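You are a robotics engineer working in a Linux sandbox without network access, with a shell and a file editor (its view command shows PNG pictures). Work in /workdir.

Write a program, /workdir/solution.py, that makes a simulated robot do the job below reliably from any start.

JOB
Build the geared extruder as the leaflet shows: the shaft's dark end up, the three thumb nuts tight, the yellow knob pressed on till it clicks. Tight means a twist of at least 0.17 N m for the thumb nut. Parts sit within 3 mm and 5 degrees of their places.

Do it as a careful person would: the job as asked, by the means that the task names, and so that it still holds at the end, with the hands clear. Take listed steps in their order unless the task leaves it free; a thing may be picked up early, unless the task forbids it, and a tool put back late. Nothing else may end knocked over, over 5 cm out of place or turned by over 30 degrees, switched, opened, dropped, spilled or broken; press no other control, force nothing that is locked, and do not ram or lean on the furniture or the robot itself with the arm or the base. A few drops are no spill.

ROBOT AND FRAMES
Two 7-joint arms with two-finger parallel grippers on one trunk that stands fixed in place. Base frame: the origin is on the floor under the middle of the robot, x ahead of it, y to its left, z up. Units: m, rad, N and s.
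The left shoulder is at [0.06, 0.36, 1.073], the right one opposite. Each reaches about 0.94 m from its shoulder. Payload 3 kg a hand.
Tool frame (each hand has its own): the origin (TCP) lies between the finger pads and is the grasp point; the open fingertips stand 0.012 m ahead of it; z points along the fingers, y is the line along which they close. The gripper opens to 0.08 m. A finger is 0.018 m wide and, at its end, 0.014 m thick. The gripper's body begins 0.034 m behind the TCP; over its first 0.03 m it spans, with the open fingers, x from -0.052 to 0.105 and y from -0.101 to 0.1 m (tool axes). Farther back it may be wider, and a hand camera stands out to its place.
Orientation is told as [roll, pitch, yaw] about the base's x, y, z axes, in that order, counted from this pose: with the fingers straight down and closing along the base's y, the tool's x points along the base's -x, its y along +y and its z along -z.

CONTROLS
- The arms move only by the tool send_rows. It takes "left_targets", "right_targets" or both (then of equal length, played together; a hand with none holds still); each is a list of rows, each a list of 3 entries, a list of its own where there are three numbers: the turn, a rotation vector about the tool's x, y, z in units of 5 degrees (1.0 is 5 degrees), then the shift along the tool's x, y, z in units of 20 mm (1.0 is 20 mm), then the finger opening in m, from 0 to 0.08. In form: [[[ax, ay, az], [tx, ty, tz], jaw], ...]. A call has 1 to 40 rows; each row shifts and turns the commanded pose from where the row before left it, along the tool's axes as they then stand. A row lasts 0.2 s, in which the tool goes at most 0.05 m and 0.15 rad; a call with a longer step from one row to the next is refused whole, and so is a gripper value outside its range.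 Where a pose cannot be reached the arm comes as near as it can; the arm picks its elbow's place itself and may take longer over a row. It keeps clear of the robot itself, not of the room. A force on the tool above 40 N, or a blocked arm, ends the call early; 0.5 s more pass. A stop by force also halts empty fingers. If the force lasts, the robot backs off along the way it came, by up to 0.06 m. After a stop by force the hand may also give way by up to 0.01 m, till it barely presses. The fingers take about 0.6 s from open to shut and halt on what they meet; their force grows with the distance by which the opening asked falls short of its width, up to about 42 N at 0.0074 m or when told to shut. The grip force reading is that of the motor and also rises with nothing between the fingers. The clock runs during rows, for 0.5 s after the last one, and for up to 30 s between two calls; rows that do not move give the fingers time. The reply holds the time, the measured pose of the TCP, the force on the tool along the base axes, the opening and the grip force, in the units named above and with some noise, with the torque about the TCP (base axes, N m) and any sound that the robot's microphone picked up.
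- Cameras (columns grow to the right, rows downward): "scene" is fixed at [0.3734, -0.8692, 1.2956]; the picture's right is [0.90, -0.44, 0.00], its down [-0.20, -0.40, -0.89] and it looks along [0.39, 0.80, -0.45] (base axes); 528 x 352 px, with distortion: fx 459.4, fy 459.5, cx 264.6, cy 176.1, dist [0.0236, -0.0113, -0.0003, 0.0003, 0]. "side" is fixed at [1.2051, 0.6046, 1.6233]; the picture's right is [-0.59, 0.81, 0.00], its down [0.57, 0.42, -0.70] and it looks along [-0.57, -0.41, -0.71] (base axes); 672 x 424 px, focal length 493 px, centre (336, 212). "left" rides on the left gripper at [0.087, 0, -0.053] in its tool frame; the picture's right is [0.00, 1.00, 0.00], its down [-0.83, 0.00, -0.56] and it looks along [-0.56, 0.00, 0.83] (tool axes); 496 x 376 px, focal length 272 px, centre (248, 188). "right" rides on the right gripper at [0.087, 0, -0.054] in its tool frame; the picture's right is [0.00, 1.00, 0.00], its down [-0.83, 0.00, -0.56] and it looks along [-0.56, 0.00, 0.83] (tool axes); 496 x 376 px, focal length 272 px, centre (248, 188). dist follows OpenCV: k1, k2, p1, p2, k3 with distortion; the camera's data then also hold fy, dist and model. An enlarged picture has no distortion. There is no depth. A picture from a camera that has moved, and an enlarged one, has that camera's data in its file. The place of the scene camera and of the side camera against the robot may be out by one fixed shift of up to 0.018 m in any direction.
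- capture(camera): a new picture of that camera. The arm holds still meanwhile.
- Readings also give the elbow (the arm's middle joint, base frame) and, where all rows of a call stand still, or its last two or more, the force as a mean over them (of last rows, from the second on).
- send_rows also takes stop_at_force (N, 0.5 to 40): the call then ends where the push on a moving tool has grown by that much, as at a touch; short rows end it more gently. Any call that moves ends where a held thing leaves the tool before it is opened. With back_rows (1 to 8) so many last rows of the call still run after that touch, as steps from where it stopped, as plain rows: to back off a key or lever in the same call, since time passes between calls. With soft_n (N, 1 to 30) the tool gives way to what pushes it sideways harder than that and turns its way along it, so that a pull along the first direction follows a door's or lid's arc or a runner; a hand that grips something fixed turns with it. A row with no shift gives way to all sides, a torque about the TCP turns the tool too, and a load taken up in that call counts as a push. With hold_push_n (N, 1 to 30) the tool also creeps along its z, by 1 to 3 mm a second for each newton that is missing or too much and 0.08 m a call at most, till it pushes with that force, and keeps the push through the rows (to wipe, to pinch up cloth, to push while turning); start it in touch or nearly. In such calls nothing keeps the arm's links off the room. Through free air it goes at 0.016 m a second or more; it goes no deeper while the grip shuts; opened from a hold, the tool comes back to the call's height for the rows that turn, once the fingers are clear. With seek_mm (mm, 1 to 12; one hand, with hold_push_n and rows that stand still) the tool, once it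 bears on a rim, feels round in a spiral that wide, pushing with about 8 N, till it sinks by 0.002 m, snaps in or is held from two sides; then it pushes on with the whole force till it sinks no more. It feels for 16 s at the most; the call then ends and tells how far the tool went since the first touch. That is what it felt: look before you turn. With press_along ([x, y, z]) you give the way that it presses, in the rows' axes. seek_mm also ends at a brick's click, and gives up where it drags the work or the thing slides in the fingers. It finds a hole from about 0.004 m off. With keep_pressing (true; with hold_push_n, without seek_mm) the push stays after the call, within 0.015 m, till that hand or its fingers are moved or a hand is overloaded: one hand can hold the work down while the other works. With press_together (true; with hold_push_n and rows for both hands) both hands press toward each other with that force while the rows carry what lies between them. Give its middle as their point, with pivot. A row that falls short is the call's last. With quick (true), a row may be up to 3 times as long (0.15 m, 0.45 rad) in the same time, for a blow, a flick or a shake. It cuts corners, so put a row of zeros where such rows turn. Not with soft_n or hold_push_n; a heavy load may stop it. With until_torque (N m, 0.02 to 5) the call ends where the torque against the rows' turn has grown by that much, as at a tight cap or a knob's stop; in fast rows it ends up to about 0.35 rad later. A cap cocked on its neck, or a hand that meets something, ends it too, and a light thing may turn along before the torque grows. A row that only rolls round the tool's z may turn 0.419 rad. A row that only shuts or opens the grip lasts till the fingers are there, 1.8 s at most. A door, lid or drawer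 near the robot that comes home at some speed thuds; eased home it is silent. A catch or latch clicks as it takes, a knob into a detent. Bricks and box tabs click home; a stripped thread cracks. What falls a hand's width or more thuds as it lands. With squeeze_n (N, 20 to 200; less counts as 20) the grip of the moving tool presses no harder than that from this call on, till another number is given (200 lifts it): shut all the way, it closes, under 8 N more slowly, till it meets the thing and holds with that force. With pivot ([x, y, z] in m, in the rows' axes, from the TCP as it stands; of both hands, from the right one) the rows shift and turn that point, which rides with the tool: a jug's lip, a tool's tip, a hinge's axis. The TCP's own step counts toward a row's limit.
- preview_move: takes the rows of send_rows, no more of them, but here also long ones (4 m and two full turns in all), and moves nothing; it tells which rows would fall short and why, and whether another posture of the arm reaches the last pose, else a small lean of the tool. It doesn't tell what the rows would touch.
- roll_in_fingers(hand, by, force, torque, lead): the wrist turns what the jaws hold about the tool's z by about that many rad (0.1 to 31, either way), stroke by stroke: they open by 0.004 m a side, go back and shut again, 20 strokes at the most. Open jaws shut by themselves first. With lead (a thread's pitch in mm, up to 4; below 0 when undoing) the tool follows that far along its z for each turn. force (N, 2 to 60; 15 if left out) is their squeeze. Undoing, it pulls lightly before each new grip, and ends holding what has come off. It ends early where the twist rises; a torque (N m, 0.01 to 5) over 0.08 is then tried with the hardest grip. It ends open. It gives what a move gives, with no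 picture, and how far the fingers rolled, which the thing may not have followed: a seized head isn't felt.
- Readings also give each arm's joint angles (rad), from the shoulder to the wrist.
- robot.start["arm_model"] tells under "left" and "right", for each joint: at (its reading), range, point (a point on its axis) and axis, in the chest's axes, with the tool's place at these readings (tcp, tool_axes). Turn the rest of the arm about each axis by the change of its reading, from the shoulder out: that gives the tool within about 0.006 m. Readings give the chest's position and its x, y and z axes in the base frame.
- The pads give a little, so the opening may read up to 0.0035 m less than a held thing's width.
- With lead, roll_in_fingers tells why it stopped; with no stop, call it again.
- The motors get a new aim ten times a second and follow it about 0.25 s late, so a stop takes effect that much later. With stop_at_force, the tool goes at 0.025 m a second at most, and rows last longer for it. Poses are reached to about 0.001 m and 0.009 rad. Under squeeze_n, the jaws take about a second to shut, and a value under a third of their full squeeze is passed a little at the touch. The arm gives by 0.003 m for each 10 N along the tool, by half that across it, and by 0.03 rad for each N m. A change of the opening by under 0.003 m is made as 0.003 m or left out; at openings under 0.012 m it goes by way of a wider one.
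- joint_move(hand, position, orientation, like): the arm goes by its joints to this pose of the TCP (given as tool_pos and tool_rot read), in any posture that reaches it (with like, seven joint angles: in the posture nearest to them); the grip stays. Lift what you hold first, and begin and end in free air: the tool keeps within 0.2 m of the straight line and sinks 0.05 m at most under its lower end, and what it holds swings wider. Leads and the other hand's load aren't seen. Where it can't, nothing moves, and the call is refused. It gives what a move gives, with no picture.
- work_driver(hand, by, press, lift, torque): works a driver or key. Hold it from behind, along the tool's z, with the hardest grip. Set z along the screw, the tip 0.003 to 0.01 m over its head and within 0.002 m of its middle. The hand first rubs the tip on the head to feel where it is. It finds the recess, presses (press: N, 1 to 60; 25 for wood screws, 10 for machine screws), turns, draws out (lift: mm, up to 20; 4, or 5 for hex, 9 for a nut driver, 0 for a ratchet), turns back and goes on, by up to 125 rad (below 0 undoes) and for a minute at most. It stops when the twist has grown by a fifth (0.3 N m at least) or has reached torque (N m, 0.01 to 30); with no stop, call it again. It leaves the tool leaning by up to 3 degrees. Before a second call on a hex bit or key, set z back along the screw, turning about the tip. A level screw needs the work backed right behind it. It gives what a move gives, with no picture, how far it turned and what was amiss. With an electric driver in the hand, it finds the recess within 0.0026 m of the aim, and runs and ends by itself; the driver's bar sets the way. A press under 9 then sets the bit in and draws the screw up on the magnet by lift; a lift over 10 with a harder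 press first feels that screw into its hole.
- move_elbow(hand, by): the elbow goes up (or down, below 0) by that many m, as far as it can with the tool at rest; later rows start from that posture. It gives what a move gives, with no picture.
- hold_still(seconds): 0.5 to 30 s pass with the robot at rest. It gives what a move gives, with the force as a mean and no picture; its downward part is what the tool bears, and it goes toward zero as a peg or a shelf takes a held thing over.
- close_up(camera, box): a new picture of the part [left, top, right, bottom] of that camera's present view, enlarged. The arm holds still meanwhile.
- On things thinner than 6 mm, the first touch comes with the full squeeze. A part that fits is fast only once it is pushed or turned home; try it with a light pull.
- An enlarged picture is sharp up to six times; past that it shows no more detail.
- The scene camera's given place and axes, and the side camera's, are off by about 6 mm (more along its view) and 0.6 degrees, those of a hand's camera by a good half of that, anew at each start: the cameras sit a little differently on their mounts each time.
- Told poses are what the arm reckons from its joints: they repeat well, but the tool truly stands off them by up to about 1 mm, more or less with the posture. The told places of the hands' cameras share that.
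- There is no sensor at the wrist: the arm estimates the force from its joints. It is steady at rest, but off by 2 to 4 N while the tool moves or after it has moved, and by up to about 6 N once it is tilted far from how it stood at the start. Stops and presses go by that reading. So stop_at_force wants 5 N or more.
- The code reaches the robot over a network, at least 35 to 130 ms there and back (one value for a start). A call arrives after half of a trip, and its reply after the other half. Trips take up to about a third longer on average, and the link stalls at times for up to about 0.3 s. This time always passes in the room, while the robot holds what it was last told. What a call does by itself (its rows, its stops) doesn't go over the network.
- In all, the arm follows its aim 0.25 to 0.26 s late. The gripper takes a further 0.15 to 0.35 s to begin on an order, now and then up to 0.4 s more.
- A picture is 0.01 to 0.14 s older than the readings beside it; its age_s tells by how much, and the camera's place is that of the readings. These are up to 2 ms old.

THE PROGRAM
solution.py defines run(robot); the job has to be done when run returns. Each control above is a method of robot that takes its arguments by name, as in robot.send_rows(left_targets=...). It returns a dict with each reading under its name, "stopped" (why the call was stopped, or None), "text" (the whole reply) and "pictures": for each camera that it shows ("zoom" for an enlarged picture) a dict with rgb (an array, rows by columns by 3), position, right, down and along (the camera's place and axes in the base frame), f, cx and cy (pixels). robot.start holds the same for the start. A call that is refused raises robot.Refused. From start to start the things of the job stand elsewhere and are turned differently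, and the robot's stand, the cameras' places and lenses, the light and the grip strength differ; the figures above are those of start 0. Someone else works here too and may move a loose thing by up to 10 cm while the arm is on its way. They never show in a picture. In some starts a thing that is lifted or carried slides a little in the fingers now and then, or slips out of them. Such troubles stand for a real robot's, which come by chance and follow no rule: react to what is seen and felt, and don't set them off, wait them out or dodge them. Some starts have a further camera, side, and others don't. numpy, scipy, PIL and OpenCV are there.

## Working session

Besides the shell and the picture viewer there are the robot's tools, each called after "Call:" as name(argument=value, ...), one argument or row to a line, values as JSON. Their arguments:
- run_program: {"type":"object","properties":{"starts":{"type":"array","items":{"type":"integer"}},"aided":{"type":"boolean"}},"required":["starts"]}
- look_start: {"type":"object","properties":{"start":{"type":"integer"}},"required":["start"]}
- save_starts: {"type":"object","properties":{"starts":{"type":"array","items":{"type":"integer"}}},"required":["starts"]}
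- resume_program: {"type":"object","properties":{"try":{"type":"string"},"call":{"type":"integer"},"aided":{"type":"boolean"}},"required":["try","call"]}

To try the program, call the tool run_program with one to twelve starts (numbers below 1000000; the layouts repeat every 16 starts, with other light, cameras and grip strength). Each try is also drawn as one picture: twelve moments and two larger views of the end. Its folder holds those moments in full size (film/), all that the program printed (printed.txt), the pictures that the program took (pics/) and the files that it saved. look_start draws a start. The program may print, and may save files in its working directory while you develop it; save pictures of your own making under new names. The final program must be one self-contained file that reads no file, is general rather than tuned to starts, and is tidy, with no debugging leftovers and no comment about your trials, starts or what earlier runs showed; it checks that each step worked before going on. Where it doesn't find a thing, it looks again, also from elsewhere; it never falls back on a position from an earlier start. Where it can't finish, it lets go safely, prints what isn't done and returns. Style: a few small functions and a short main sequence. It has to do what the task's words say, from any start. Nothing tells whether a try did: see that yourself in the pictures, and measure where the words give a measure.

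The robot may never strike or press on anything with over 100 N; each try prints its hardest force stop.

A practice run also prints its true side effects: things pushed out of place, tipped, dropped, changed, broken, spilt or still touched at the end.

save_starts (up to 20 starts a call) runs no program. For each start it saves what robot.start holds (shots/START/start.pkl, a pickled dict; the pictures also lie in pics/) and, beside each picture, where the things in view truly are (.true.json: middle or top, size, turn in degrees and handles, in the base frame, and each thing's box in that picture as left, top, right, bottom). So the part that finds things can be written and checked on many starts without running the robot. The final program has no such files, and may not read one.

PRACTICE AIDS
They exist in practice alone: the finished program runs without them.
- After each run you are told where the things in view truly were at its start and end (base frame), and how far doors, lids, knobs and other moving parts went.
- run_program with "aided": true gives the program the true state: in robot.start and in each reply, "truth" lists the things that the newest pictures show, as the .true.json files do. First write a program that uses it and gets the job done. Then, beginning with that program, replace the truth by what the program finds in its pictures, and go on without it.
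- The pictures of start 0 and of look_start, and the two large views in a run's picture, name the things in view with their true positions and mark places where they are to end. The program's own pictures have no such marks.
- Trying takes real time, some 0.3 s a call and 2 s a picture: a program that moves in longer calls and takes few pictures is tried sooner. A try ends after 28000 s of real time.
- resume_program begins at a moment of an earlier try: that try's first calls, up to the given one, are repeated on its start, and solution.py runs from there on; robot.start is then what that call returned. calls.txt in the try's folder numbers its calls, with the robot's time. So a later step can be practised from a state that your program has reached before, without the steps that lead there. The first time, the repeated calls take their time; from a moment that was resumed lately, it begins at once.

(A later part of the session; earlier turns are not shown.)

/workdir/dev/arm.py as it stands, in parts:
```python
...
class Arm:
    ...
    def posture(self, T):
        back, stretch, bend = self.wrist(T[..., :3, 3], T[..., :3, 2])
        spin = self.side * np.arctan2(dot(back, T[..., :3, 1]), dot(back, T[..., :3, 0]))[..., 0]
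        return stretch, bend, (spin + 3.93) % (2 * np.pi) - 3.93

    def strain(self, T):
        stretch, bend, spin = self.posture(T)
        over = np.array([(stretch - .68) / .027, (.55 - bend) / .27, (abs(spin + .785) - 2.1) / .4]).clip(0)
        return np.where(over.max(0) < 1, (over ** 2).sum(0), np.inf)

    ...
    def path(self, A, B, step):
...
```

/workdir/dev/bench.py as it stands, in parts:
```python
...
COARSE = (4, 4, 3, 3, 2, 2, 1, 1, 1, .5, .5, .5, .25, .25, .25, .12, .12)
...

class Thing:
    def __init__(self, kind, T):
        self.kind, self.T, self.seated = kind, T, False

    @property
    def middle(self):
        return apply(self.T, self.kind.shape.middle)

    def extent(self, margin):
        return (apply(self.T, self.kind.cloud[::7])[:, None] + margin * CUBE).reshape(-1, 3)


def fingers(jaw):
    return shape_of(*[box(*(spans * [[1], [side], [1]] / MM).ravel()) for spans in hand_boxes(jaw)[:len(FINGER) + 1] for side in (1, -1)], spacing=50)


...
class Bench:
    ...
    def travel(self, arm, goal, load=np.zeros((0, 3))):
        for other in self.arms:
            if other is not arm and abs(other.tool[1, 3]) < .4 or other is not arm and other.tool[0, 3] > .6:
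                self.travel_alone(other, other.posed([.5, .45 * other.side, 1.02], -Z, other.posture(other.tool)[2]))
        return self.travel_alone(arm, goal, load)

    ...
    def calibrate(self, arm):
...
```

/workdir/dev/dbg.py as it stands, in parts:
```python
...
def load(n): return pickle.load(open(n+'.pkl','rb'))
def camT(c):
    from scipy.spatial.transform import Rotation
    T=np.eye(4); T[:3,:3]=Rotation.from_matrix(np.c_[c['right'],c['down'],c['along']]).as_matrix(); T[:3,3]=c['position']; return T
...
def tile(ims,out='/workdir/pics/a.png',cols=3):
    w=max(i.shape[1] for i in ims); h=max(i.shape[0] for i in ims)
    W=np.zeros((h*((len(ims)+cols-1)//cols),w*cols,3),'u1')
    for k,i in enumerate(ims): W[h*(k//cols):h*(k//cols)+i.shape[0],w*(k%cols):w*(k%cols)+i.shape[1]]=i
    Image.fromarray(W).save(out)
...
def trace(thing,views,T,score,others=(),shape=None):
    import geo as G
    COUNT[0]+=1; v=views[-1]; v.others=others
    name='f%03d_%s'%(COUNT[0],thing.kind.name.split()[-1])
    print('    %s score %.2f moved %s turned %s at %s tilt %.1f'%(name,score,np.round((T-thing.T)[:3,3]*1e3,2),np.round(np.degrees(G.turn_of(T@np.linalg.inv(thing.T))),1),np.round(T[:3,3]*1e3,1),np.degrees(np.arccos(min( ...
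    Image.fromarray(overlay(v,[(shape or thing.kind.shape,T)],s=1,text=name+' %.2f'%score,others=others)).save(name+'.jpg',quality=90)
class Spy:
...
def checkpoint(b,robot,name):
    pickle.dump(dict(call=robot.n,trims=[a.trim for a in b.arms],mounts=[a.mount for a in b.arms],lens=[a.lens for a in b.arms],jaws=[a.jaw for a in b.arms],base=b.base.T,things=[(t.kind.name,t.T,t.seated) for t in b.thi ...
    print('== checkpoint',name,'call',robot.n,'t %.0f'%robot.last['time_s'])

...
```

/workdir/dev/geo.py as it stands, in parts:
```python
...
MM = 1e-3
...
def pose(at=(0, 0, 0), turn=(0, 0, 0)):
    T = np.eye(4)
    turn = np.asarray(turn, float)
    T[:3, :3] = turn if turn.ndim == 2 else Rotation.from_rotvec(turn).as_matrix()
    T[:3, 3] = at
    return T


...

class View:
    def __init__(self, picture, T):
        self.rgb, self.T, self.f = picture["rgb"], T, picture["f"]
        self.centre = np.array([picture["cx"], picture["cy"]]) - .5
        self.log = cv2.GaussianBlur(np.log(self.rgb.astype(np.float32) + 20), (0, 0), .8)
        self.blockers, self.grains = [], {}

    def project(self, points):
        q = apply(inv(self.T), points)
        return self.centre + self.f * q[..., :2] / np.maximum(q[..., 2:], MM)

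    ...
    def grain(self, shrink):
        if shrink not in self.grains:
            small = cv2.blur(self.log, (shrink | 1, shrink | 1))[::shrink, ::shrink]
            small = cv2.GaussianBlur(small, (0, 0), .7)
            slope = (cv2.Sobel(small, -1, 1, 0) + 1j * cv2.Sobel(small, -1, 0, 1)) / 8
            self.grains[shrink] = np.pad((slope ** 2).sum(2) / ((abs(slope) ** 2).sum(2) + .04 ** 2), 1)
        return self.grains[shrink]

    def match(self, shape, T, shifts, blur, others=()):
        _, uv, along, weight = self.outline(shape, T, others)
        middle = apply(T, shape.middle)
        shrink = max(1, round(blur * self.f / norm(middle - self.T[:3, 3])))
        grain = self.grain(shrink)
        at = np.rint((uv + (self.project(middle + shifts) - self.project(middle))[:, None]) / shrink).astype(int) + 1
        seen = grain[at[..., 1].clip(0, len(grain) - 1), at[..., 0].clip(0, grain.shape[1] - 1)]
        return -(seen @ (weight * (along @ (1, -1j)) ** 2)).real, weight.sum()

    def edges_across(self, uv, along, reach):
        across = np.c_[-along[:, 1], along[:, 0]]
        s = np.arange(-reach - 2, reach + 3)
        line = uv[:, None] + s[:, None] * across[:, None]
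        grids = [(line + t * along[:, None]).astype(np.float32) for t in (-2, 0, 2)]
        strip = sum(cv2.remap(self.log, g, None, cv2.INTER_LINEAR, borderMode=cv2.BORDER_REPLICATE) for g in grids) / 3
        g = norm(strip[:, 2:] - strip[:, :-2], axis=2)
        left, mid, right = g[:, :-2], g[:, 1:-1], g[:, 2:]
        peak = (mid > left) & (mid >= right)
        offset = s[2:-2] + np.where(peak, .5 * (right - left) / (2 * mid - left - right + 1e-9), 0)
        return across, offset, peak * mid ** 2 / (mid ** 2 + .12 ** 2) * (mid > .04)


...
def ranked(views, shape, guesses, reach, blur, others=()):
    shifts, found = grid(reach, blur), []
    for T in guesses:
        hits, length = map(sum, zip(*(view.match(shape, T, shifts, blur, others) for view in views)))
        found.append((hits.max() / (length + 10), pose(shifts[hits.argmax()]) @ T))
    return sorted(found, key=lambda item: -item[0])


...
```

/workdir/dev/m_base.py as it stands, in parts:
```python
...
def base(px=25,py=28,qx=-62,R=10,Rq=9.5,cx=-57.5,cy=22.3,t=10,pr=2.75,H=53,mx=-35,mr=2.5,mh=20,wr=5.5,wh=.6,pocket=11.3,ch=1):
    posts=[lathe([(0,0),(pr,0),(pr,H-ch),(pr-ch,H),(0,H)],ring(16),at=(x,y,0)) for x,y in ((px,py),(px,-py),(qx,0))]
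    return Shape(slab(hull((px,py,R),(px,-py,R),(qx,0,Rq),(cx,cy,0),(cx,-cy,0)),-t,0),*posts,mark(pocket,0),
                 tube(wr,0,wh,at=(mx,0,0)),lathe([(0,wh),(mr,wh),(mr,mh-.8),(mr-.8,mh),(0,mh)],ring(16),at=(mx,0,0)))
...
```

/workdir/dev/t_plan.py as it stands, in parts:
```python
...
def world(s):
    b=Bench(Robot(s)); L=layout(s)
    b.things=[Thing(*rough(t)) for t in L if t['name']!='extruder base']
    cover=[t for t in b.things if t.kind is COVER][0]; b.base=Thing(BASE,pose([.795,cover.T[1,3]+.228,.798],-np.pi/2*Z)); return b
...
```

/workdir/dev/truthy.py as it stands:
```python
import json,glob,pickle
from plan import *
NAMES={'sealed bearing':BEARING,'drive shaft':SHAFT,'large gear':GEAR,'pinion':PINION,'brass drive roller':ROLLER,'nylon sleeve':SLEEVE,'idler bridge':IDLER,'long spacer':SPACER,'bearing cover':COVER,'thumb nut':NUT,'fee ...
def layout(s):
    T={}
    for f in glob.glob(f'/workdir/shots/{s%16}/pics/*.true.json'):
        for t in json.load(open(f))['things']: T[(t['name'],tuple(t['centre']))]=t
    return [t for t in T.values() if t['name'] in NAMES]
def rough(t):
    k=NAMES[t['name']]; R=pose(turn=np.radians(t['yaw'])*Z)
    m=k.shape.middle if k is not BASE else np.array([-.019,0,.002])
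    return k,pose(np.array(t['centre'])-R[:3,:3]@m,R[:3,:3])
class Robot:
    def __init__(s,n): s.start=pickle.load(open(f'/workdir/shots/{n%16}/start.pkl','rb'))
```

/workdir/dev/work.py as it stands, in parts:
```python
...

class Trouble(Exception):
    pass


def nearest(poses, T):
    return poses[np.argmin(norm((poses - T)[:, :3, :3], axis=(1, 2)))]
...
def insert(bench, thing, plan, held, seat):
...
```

Call:
resume_program(
  try="024_start10",
  call=309,
)

```text
start 10: the program ran to its end; ended at 608 s after 18 calls; force stops 0; side effects: none; picture: runs/027_start10/film.png
truly, at the start (base frame, m): sealed bearing middle [0.745, 0.075, 0.758], turned -90.0 degrees; sealed bearing middle [0.745, 0.135, 0.758], turned -90.0 degrees; sealed bearing middle [0.745, 0.195, 0.758], turned -90.0 degrees; drive shaft middle [0.745, 0.255, 0.78], turned -90.0 degrees; large gear middle [0.695, -0.046, 0.757], turned 84.0 degrees; pinion middle [0.8, 0.142, 0.758], turned 72.0 degrees; brass drive roller middle [0.706, 0.258, 0.754], turned -112.0 degrees; nylon sleeve middle [0.855, 0.245, 0.759], turned -90.0 degrees; idler bridge middle [0.692, -0.164, 0.767], turned -8.0 degrees; long spacer middle [0.774, -0.243, 0.767], turned 71.0 degrees; bearing cover middle [0.835, -0.274, 0.763], turned -90.0 degrees; thumb nut middle [0.793, -0.437, 0.747], turned -127.0 degrees; thumb nut middle [0.866, -0.413, 0.749], turned -102.0 degrees; thumb nut middle [0.725, -0.356, 0.756], turned 118.0 degrees; feed knob middle [0.77, -0.302, 0.757], turned -93.0 degrees
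truly, at the end (base frame, m): sealed bearing middle [0.796, -0.085, 0.828], turned 2.0 degrees; sealed bearing middle [0.794, -0.065, 0.841], turned 7.0 degrees; large gear middle [0.794, -0.065, 0.807], turned 96.0 degrees; pinion middle [0.793, -0.031, 0.808], turned -19.0 degrees; brass drive roller middle [0.794, -0.065, 0.821], turned 18.0 degrees; idler bridge middle [0.796, -0.082, 0.816], turned -88.0 degrees; long spacer middle [0.793, -0.003, 0.816], turned -13.0 degrees; bearing cover middle [0.793, -0.047, 0.839], turned -88.0 degrees; thumb nut middle [0.793, -0.437, 0.747], turned -127.0 degrees; thumb nut middle [0.866, -0.414, 0.749], turned -103.0 degrees; thumb nut middle [0.823, -0.088, 0.851], turned -13.0 degrees; feed knob middle [0.794, -0.065, 0.855], turned -87.0 degrees; extruder base middle [0.794, -0.046, 0.8], turned -88.0 degrees; extruder kit board middle [0.805, -0.055, 0.752], turned -90.0 degrees; extruder leaflet middle [1.082, -0.057, 0.873], turned -93.0 degrees
```

```bash
cd /workdir; cat runs/027_start10/log.txt | grep -v "^left_\|^chest" | cut -c1-200
```

```text
22:08:54
True right 1.2009051606848218 pitch -8 tcp [-1.59 -0.66 21.03]
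    f001_knob score 0.64 moved [ 1.08 -0.87 -0.14] turned [-0.  -0.2 -0.3] at [ 771.1 -302.9  748.4] tilt 0.2
   at grasp [0.2 0.5 0. ] [-0.2  0.2 -0.1] F [-0.1, 0.9, 1.3] w 0.0352 c315 t587 
   lifted   [ 0.2  0.1 19.9] [ 0.1 -0.2 -0.1] F [0.2, 2.1, -1.2] w 0.0248 c317 t590 
    f002_knob score 0.65 moved [ 0.02 -0.24  0.16] turned [-0.4  0.1 -0.4] at [795.3 -65.9 873. ] tilt 0.3
   in hand [-0.13 -0.21 -0.14] tool [ 0.82 -0.27 20.68]
    f003_base score 0.59 moved [-0.57  0.06 -0.21] turned [ 0.1 -0.2  1.8] at [795.1 -65.7 797.4] tilt 0.4
== checkpoint 14 call 320 t 594
   down     [ 0.8 -0.3  2.9] [0.  0.1 0.3] F [-0.8, 1.3, 5.4] w 0.0248 c321 t598 
    [call 322 says: heard: snap]
    [call 322 stopped: stopped in row 14 (right hand): force]
   shoved   [ 1.  -0.1 -0.5] [ 0.4 -0.5  0.2] F [-0.2, 1.3, 4.1] w 0.0248 c322 t602 
time_s: 601.5
right_tool_pos: [0.7939, -0.0655, 0.8641]
right_tool_rot: [0.028, -0.148, -0.351]
right_force: [-0.2, 1.3, 4.1]
right_wrist_torque: [-0.38, 0.16, 0.02]
right_width: 0.0248
right_grasp_force: 34.1
right_joint angles: [0.264, 0.972, 0.206, 1.148, -0.311, 0.92, 0.894]
right_elbow: [0.352, -0.264, 1.1839]
right joints allow a turn about the tool's z of: [1.396, -4.712]
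heard: snap
stopped in row 14 (right hand): the force on the tool changed by as much as was asked; the commanded pose now lies on the row's line, as far along as the tool got
    f004_base score 0.59 moved [0.3  0.04 0.01] turned [-0.1  0.1  0.1] at [795.4 -65.7 797.4] tilt 0.3
    f005_knob score 0.63 moved [-0.28 -0.19  1.8 ] turned [-1.2  0.  -0.4] at [795.  -66.1 845.8] tilt 0.9
   seated at [ 0.18 -0.31 -0.59]
```

```bash
cd /workdir; cat dev/ortho.py; cat runs/008_start6/solution.py; python3 - <<'E'
import sys,glob; sys.path.insert(0,'dev')
from dbg import *
ims=[load('runs/008_start6/s%d'%k)['rgb'][::-1,::-1] for k in range(10)]
tile(ims,cols=4)
E
```

```text
from dbg import *
from arm import *
def ortho(d,z=.749,x=(.56,1.02),y=(-.58,.58),res=.0006,names=None):
    xs=np.arange(x[1],x[0],-res); ys=np.arange(y[1],y[0],-res); P=np.stack([*np.meshgrid(xs,ys,indexing='ij'),np.full((len(xs),len(ys)),z)],-1)
    out=np.zeros((len(xs),len(ys),3),'u1'); best=np.full(out.shape[:2],-1.)
    for n in names or [f's{i}' for i in range(10)]:
        c=load(d+'/'+n); v=View(c,camT(c)); uv=v.project(P).astype('f4'); m=np.minimum(uv,np.array(v.rgb.shape[1::-1])-uv).min(-1)
        k=(m>best)&(m>0); out[k]=cv2.remap(v.rgb,uv,None,cv2.INTER_LINEAR)[k]; best[k]=m[k]
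    return out
if __name__=='__main__':
    import sys
    tile([ortho('/workdir/runs/'+a) for a in sys.argv[1:]],cols=1)
import sys,time; sys.path.insert(0,'/workdir/dev')
from dbg import *
from arm import *
np.set_printoptions(precision=3,suppress=True,linewidth=150)
def run(robot):
    t0=time.time(); print('wall',time.strftime('%X'))
    pickle.dump(robot.start['truth'],open('truth.pkl','wb'))
    n=0
    for name,ys in (('right',(0,-.21,-.42)),('left',(.21,.42))):
        a=Arm(robot,name)
        for y in ys:
            P=np.array([.78,y,.75]); C=[]
            for az in np.radians(np.arange(0,360,15)):
                for p in np.radians(np.arange(-15,50,5)):
                    T=pose(turn=az*Z)@pose(turn=p*Y)@FINGERS_DOWN; cam=T@a.mount; T[:3,3]=P-.33*cam[:3,2]-cam[:3,3]; C.append(T)
            C=np.array(C); cam=C@a.mount
            cost=a.strain(C)+np.arccos(-cam[:,2,2])*3+5*abs(cam[:,0,0])
            T=C[np.argmin(cost)]; print(name,y,cost.min(),np.array(a.posture(T)),T[:3,3],T[:3,2])
            t=time.time(); s=a.move(T,step=.08,quick=True); print(s,time.time()-t,a.reading['time_s'],(a.tool-T)[:3,3]*1e3,np.degrees(turn_of(a.tool@inv(T))),a.reading[name+'_joint angles'])
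            for dx in (-.095,.095):
                t=time.time(); keep(a,f's{n}',P+[[dx-.108,-.1,0],[dx+.108,.1,0]]); n+=1; print(' pic',time.time()-t)
    print('total',time.time()-t0,time.strftime('%X'))
```

View /workdir/pics/a.png

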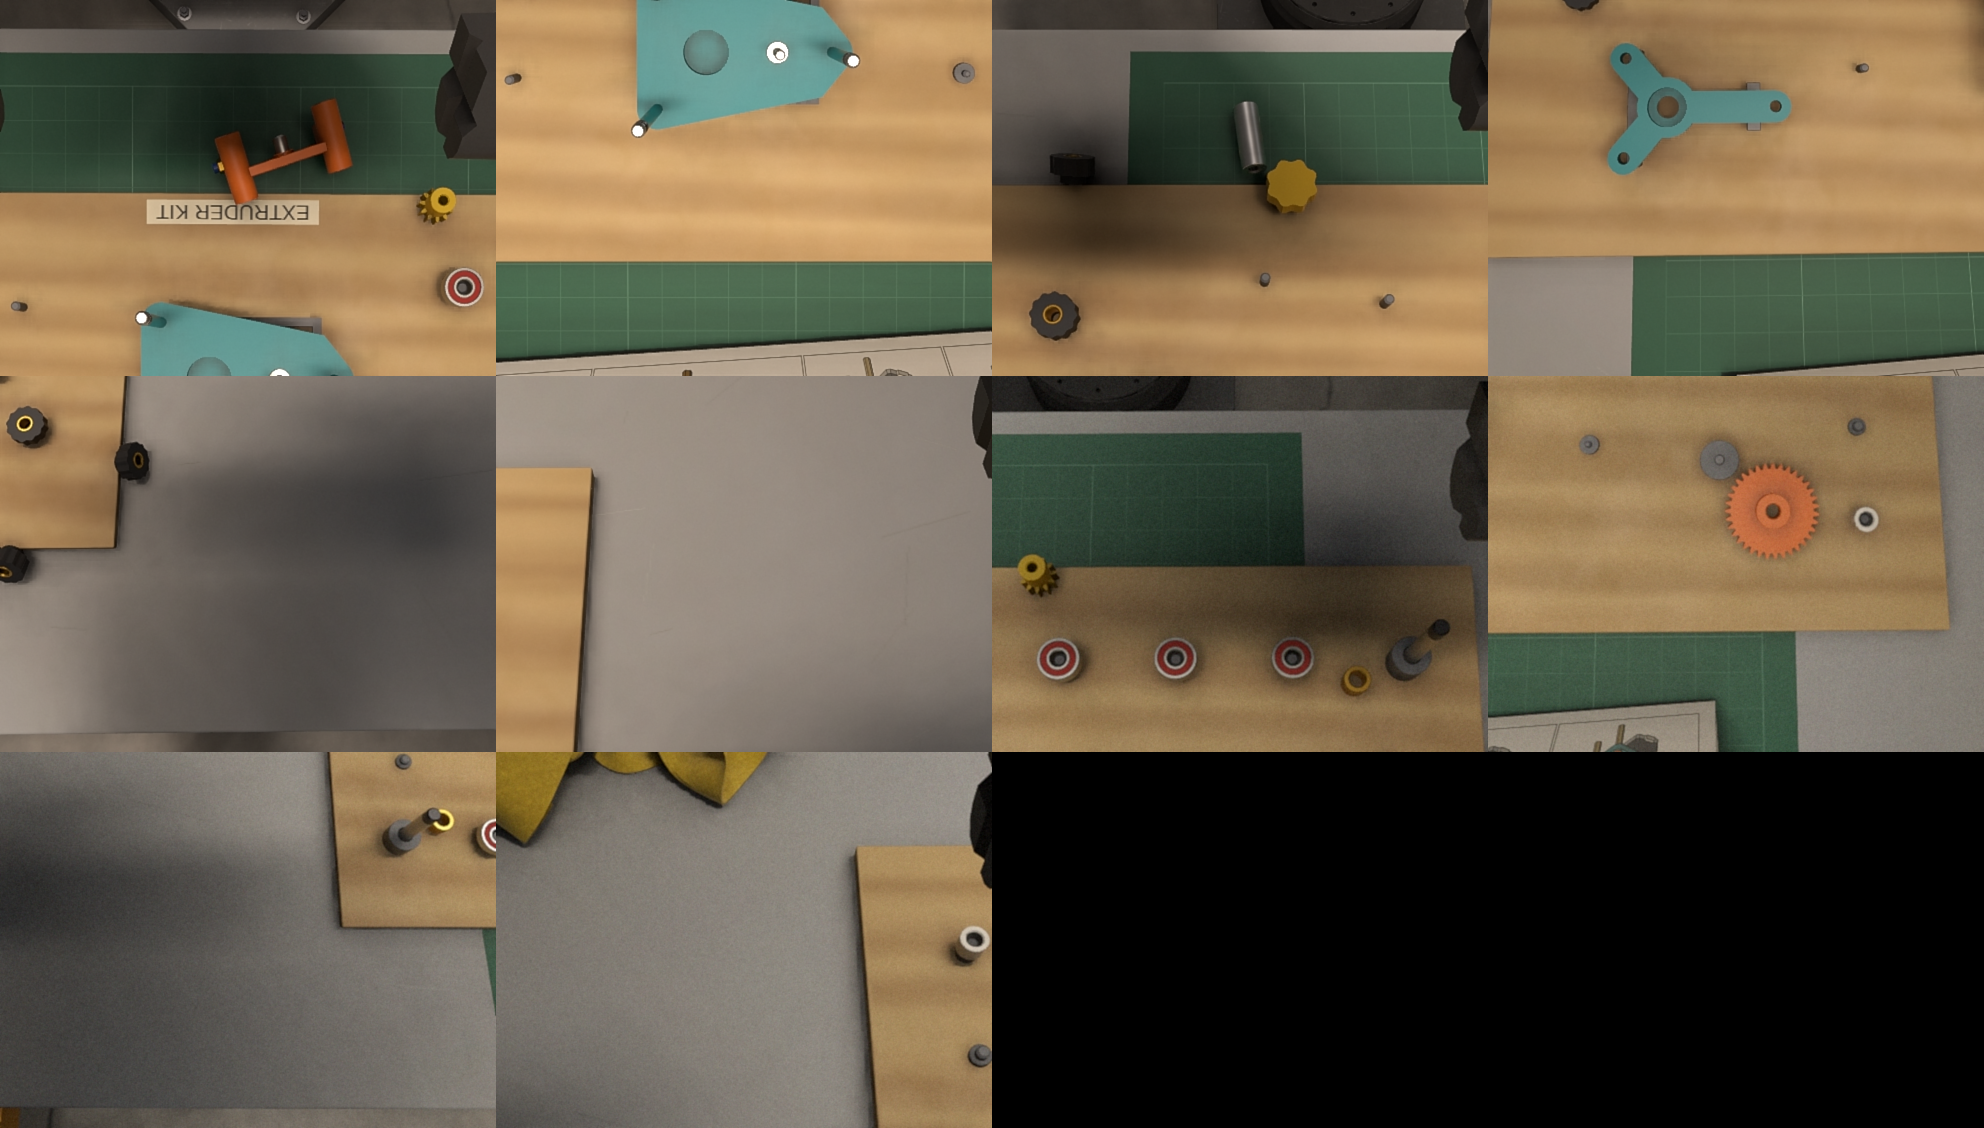

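```bash
cd /workdir; python3 - <<'E'
s=open('dev/geo.py').read()
a=s.index("        at = np.rint((uv + (self.project(middle + shifts)"); b=s.index("    def edges_across")
s=s[:a]+'''        cells, cell = distinct(uv / shrink)
        moves, move = distinct((self.project(middle + shifts) - self.project(middle)) / shrink)
        template = np.zeros(len(cells), np.complex64)
        np.add.at(template, cell, weight * (along @ (1, -1j)) ** 2)
        column, row = ((moves[:, k, None] + cells[:, k] + 1).clip(0, grain.shape[1 - k] - 1) for k in range(2))
        return -(grain.take(row * grain.shape[1] + column) @ template).real[move], weight.sum()

'''+s[b:]
s=s.replace('''class View:
''','''def distinct(pixels):
    pixels = np.rint(pixels).astype(np.int32)
    _, first, back = np.unique(pixels @ (1, 2 ** 20), return_index=True, return_inverse=True)
    return pixels[first], back


class View:
''')
s=s.replace("np.pad((slope ** 2).sum(2) / ((abs(slope) ** 2).sum(2) + .04 ** 2), 1)","np.pad((slope ** 2).sum(2) / ((abs(slope) ** 2).sum(2) + .04 ** 2), 1).astype(np.complex64)")
open('dev/geo.py','w').write(s)
E
cat > dev/sight.py <<'E'
from bench import *

STATIONS = np.arange(-.585, .6, .13)
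OVERHEAD = np.diag([1., -1., -1.])[:, [1, 0, 2]] * (1, -1, 1)


def overhead(bench, y):
    arm = bench.arms[int(y <= 0)]
    arm.jaw = .08
    bench.travel(arm, pose((.72, y, 1.11), np.c_[-Y, -X, -Z] * (-1, -1, 1) * -1 * (1, 1, -1)) @ inv(arm.mount))
    return arm
E
python3 - <<'E'
import sys; sys.path.insert(0,'/workdir/dev')
from t_plan import *
b=world(0)
for arm in b.arms:
  for R in (np.c_[Y,X,-Z],np.c_[-Y,-X,-Z]):
    print(arm.name,np.linalg.det(R))
    for y in np.arange(0,.6,.13)+.065:
        T=pose((.72,y*arm.side,1.11),R)@inv(arm.mount); print('  ',T[:3,3]/MM,T[:3,2],np.array(arm.posture(T))*100,arm.strain(T))
c=load('/workdir/runs/008_start6/s0'); print(camT(c))
E
```

```text
left 1.0
   [ 761.    64.  1017.2] [-0.6  0.  -0.8] [ 81.1 212.1  39.5] inf
   [ 761.   194.  1017.2] [-0.6  0.  -0.8] [ 77.8 215.7  23. ] inf
   [ 761.   324.  1017.2] [-0.6  0.  -0.8] [ 76.4 217.5   4.9] inf
   [ 761.   454.  1017.2] [-0.6  0.  -0.8] [ 76.8 216.9 -13.5] inf
   [ 761.   584.  1017.2] [-0.6  0.  -0.8] [ 79.1 214.2 -31. ] inf
left 1.0
   [ 679.    66.  1017.2] [ 0.6 -0.  -0.8] [  52.3   38.5 -208.1] 0.3712968176067888
   [ 679.   196.  1017.2] [ 0.6 -0.  -0.8] [  47.5   22.4 -223.5] inf
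   [ 679.   326.  1017.2] [ 0.6 -0.  -0.8] [  44.1   11.1 -272.4] inf
   [ 679.   456.  1017.2] [ 0.6 -0.  -0.8] [  45.8   15.3 -391.4] inf
   [ 679.   586.  1017.2] [ 0.6 -0.  -0.8] [ 49.5  30.  214.5] inf
right 1.0
   [ 762.5  -64.2 1017.1] [-0.6 -0.  -0.8] [ 81.2 211.9  39.6] inf
   [ 762.5 -194.2 1017.1] [-0.6 -0.  -0.8] [ 77.9 215.6  23.2] inf
   [ 762.5 -324.2 1017.1] [-0.6 -0.  -0.8] [ 76.5 217.4   5.2] inf
   [ 762.5 -454.2 1017.1] [-0.6 -0.  -0.8] [ 76.9 216.8 -13.2] inf
   [ 762.5 -584.2 1017.1] [-0.6 -0.  -0.8] [ 79.2 214.1 -30.7] inf
right 1.0
   [ 677.5  -65.8 1017.1] [ 0.6  0.  -0.8] [  52.2   38.6 -207.5] 0.3672995388440912
   [ 677.5 -195.8 1017.1] [ 0.6  0.  -0.8] [  47.4   22.4 -222.8] inf
   [ 677.5 -325.8 1017.1] [ 0.6  0.  -0.8] [  44.1   11.  -270.7] inf
   [ 677.5 -455.8 1017.1] [ 0.6  0.  -0.8] [  45.7   15.2 -391.3] inf
   [ 677.5 -585.8 1017.1] [ 0.6  0.  -0.8] [ 49.4  29.8 214.6] inf
[[ 0.  -1.   0.   0.8]
 [-1.  -0.  -0.   0. ]
 [ 0.  -0.  -1.   1.1]
 [ 0.   0.   0.   1. ]]
```

```bash
cd /workdir; cat > dev/sight.py <<'E'
from bench import *

STATIONS = np.arange(-.585, .6, .13)


def overhead(bench, y):
    arm = bench.arms[int(y <= 0)]
    arm.jaw = .08
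    bench.travel(arm, pose((.71, y, 1.04), .14 * Y) @ FINGERS_DOWN)
    return arm


def patch(x0, x1, y, width):
    return np.array(list(product((x0, x1), (y - width / 2, y + width / 2), (.75,))))


def find_base(bench):
    for y in (-.001, -.15, .15):
        view = bench.view(overhead(bench, y), patch(.68, .92, y, .45))
        guesses = [pose((.8, y, .8), a * Z) for a in np.radians(range(-120, -59, 6))]
        starts = ranked([view], BASE.shape, guesses, (.1, .2, 0), 3 * MM)[:3]
        T, score = max((fit([view], BASE.shape, T, (.006, .006, .01, .01, .01, .1), COARSE) for _, T in starts), key=lambda found: found[1])
        trace(Thing(BASE, T), [view], T, score)  #D
        if score > .5:
            return Thing(BASE, T)
    raise Trouble("the extruder base is not in sight")


def scan(bench):
    views = []
    for y in sorted(STATIONS, key=lambda y: (y < 0, -abs(y))):
        arm = overhead(bench, y)
        views += [bench.view(arm, patch(x0, x1, y, .3)) for x0, x1 in ((.6, .8), (.76, .97))]
    return views
E
python3 - <<'E'
s=open('/workdir/dev/work.py').read()
s=s.replace('''class Trouble(Exception):
    pass


''','').replace('from bench import *','from sight import *')
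open('/workdir/dev/work.py','w').write(s)
s=open('/workdir/dev/bench.py').read()
s=s.replace('class Thing:','''class Trouble(Exception):
    pass


class Thing:''')
open('/workdir/dev/bench.py','w').write(s)
import sys; sys.path.insert(0,'/workdir/dev')
from t_plan import *
b=world(0)
for arm in b.arms:
    for y in np.arange(0,.6,.13)+.065:
        T=pose((.71, y*arm.side, 1.04), .14 * Y) @ FINGERS_DOWN; print('  ',(T@arm.mount)[:3,3]/MM,T[:3,2]*100,np.array(arm.posture(T))*100,arm.strain(T))
print(b.arms[1].strain(pose((.71, 0, 1.04), .14 * Y) @ FINGERS_DOWN))
E
```

```text
   [ 632.1   65.9 1105. ] [-14.   0. -99.] [ 67.8 145.2  40. ] 0.0
   [ 632.1  195.9 1105. ] [-14.   0. -99.] [ 63.8 135.4  23. ] 0.0
   [ 632.1  325.9 1105. ] [-14.   0. -99.] [ 62.1 132.2   4.9] 0.0
   [ 632.1  455.9 1105. ] [-14.   0. -99.] [ 62.6 133.1 -13.4] 0.0
   [ 632.1  585.9 1105. ] [-14.   0. -99.] [ 65.4 138.8 -31. ] 0.0
   [ 630.8  -65.9 1104.6] [-14.   0. -99.] [ 67.8 145.2  40. ] 0.0
   [ 630.8 -195.9 1104.6] [-14.   0. -99.] [ 63.8 135.4  23. ] 0.0
   [ 630.8 -325.9 1104.6] [-14.   0. -99.] [ 62.1 132.2   4.9] 0.0
   [ 630.8 -455.9 1104.6] [-14.   0. -99.] [ 62.6 133.1 -13.4] 0.0
   [ 630.8 -585.9 1104.6] [-14.   0. -99.] [ 65.4 138.8 -31. ] 0.0
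0.8667241793695533
```

```bash
cd /workdir; sed -i 's/for y in (-.001, -.15, .15):/for y in (-.05, .05, -.2, .2):/; s/view = bench.view(overhead(bench, y), patch(.68, .92, y, .45))/view = bench.view(overhead(bench, y), patch(.68, .92, y, .46))/' dev/sight.py; cat >> dev/dbg.py <<'E'
def pack(v): return dict(rgb=v.rgb,T=v.T,f=v.f,cx=v.centre[0]+.5,cy=v.centre[1]+.5,tool=v.tool)
def unpack(c):
    import bench as B
    v=B.View(c,c['T'].copy()); v.tool=c['tool']; v.blockers=[(B.fingers(.08),v.tool)]; return v
E
sed -i 's/^def fingers(jaw):/@cache\ndef fingers(jaw):/' dev/bench.py
cat > solution.py <<'E'
import sys,time; sys.path.insert(0,'/workdir/dev')
from dbg import *
from work import *
np.set_printoptions(precision=2,suppress=True,linewidth=190)
def run(robot):
    sys.stdout=open('log.txt','w',buffering=1); print(time.strftime('%X'))
    robot=Spy(robot); b=Bench(robot)
    b.base=find_base(b)
    for a in b.arms[::-1]: b.calibrate(a)
    print(time.strftime('%X'))
    pickle.dump(dict(base=b.base.T,views=[pack(v) for v in scan(b)]),open('scan.pkl','wb'))
    checkpoint(b,robot,0); print(time.strftime('%X'),time.process_time())
E
```

```text
(no output)
```

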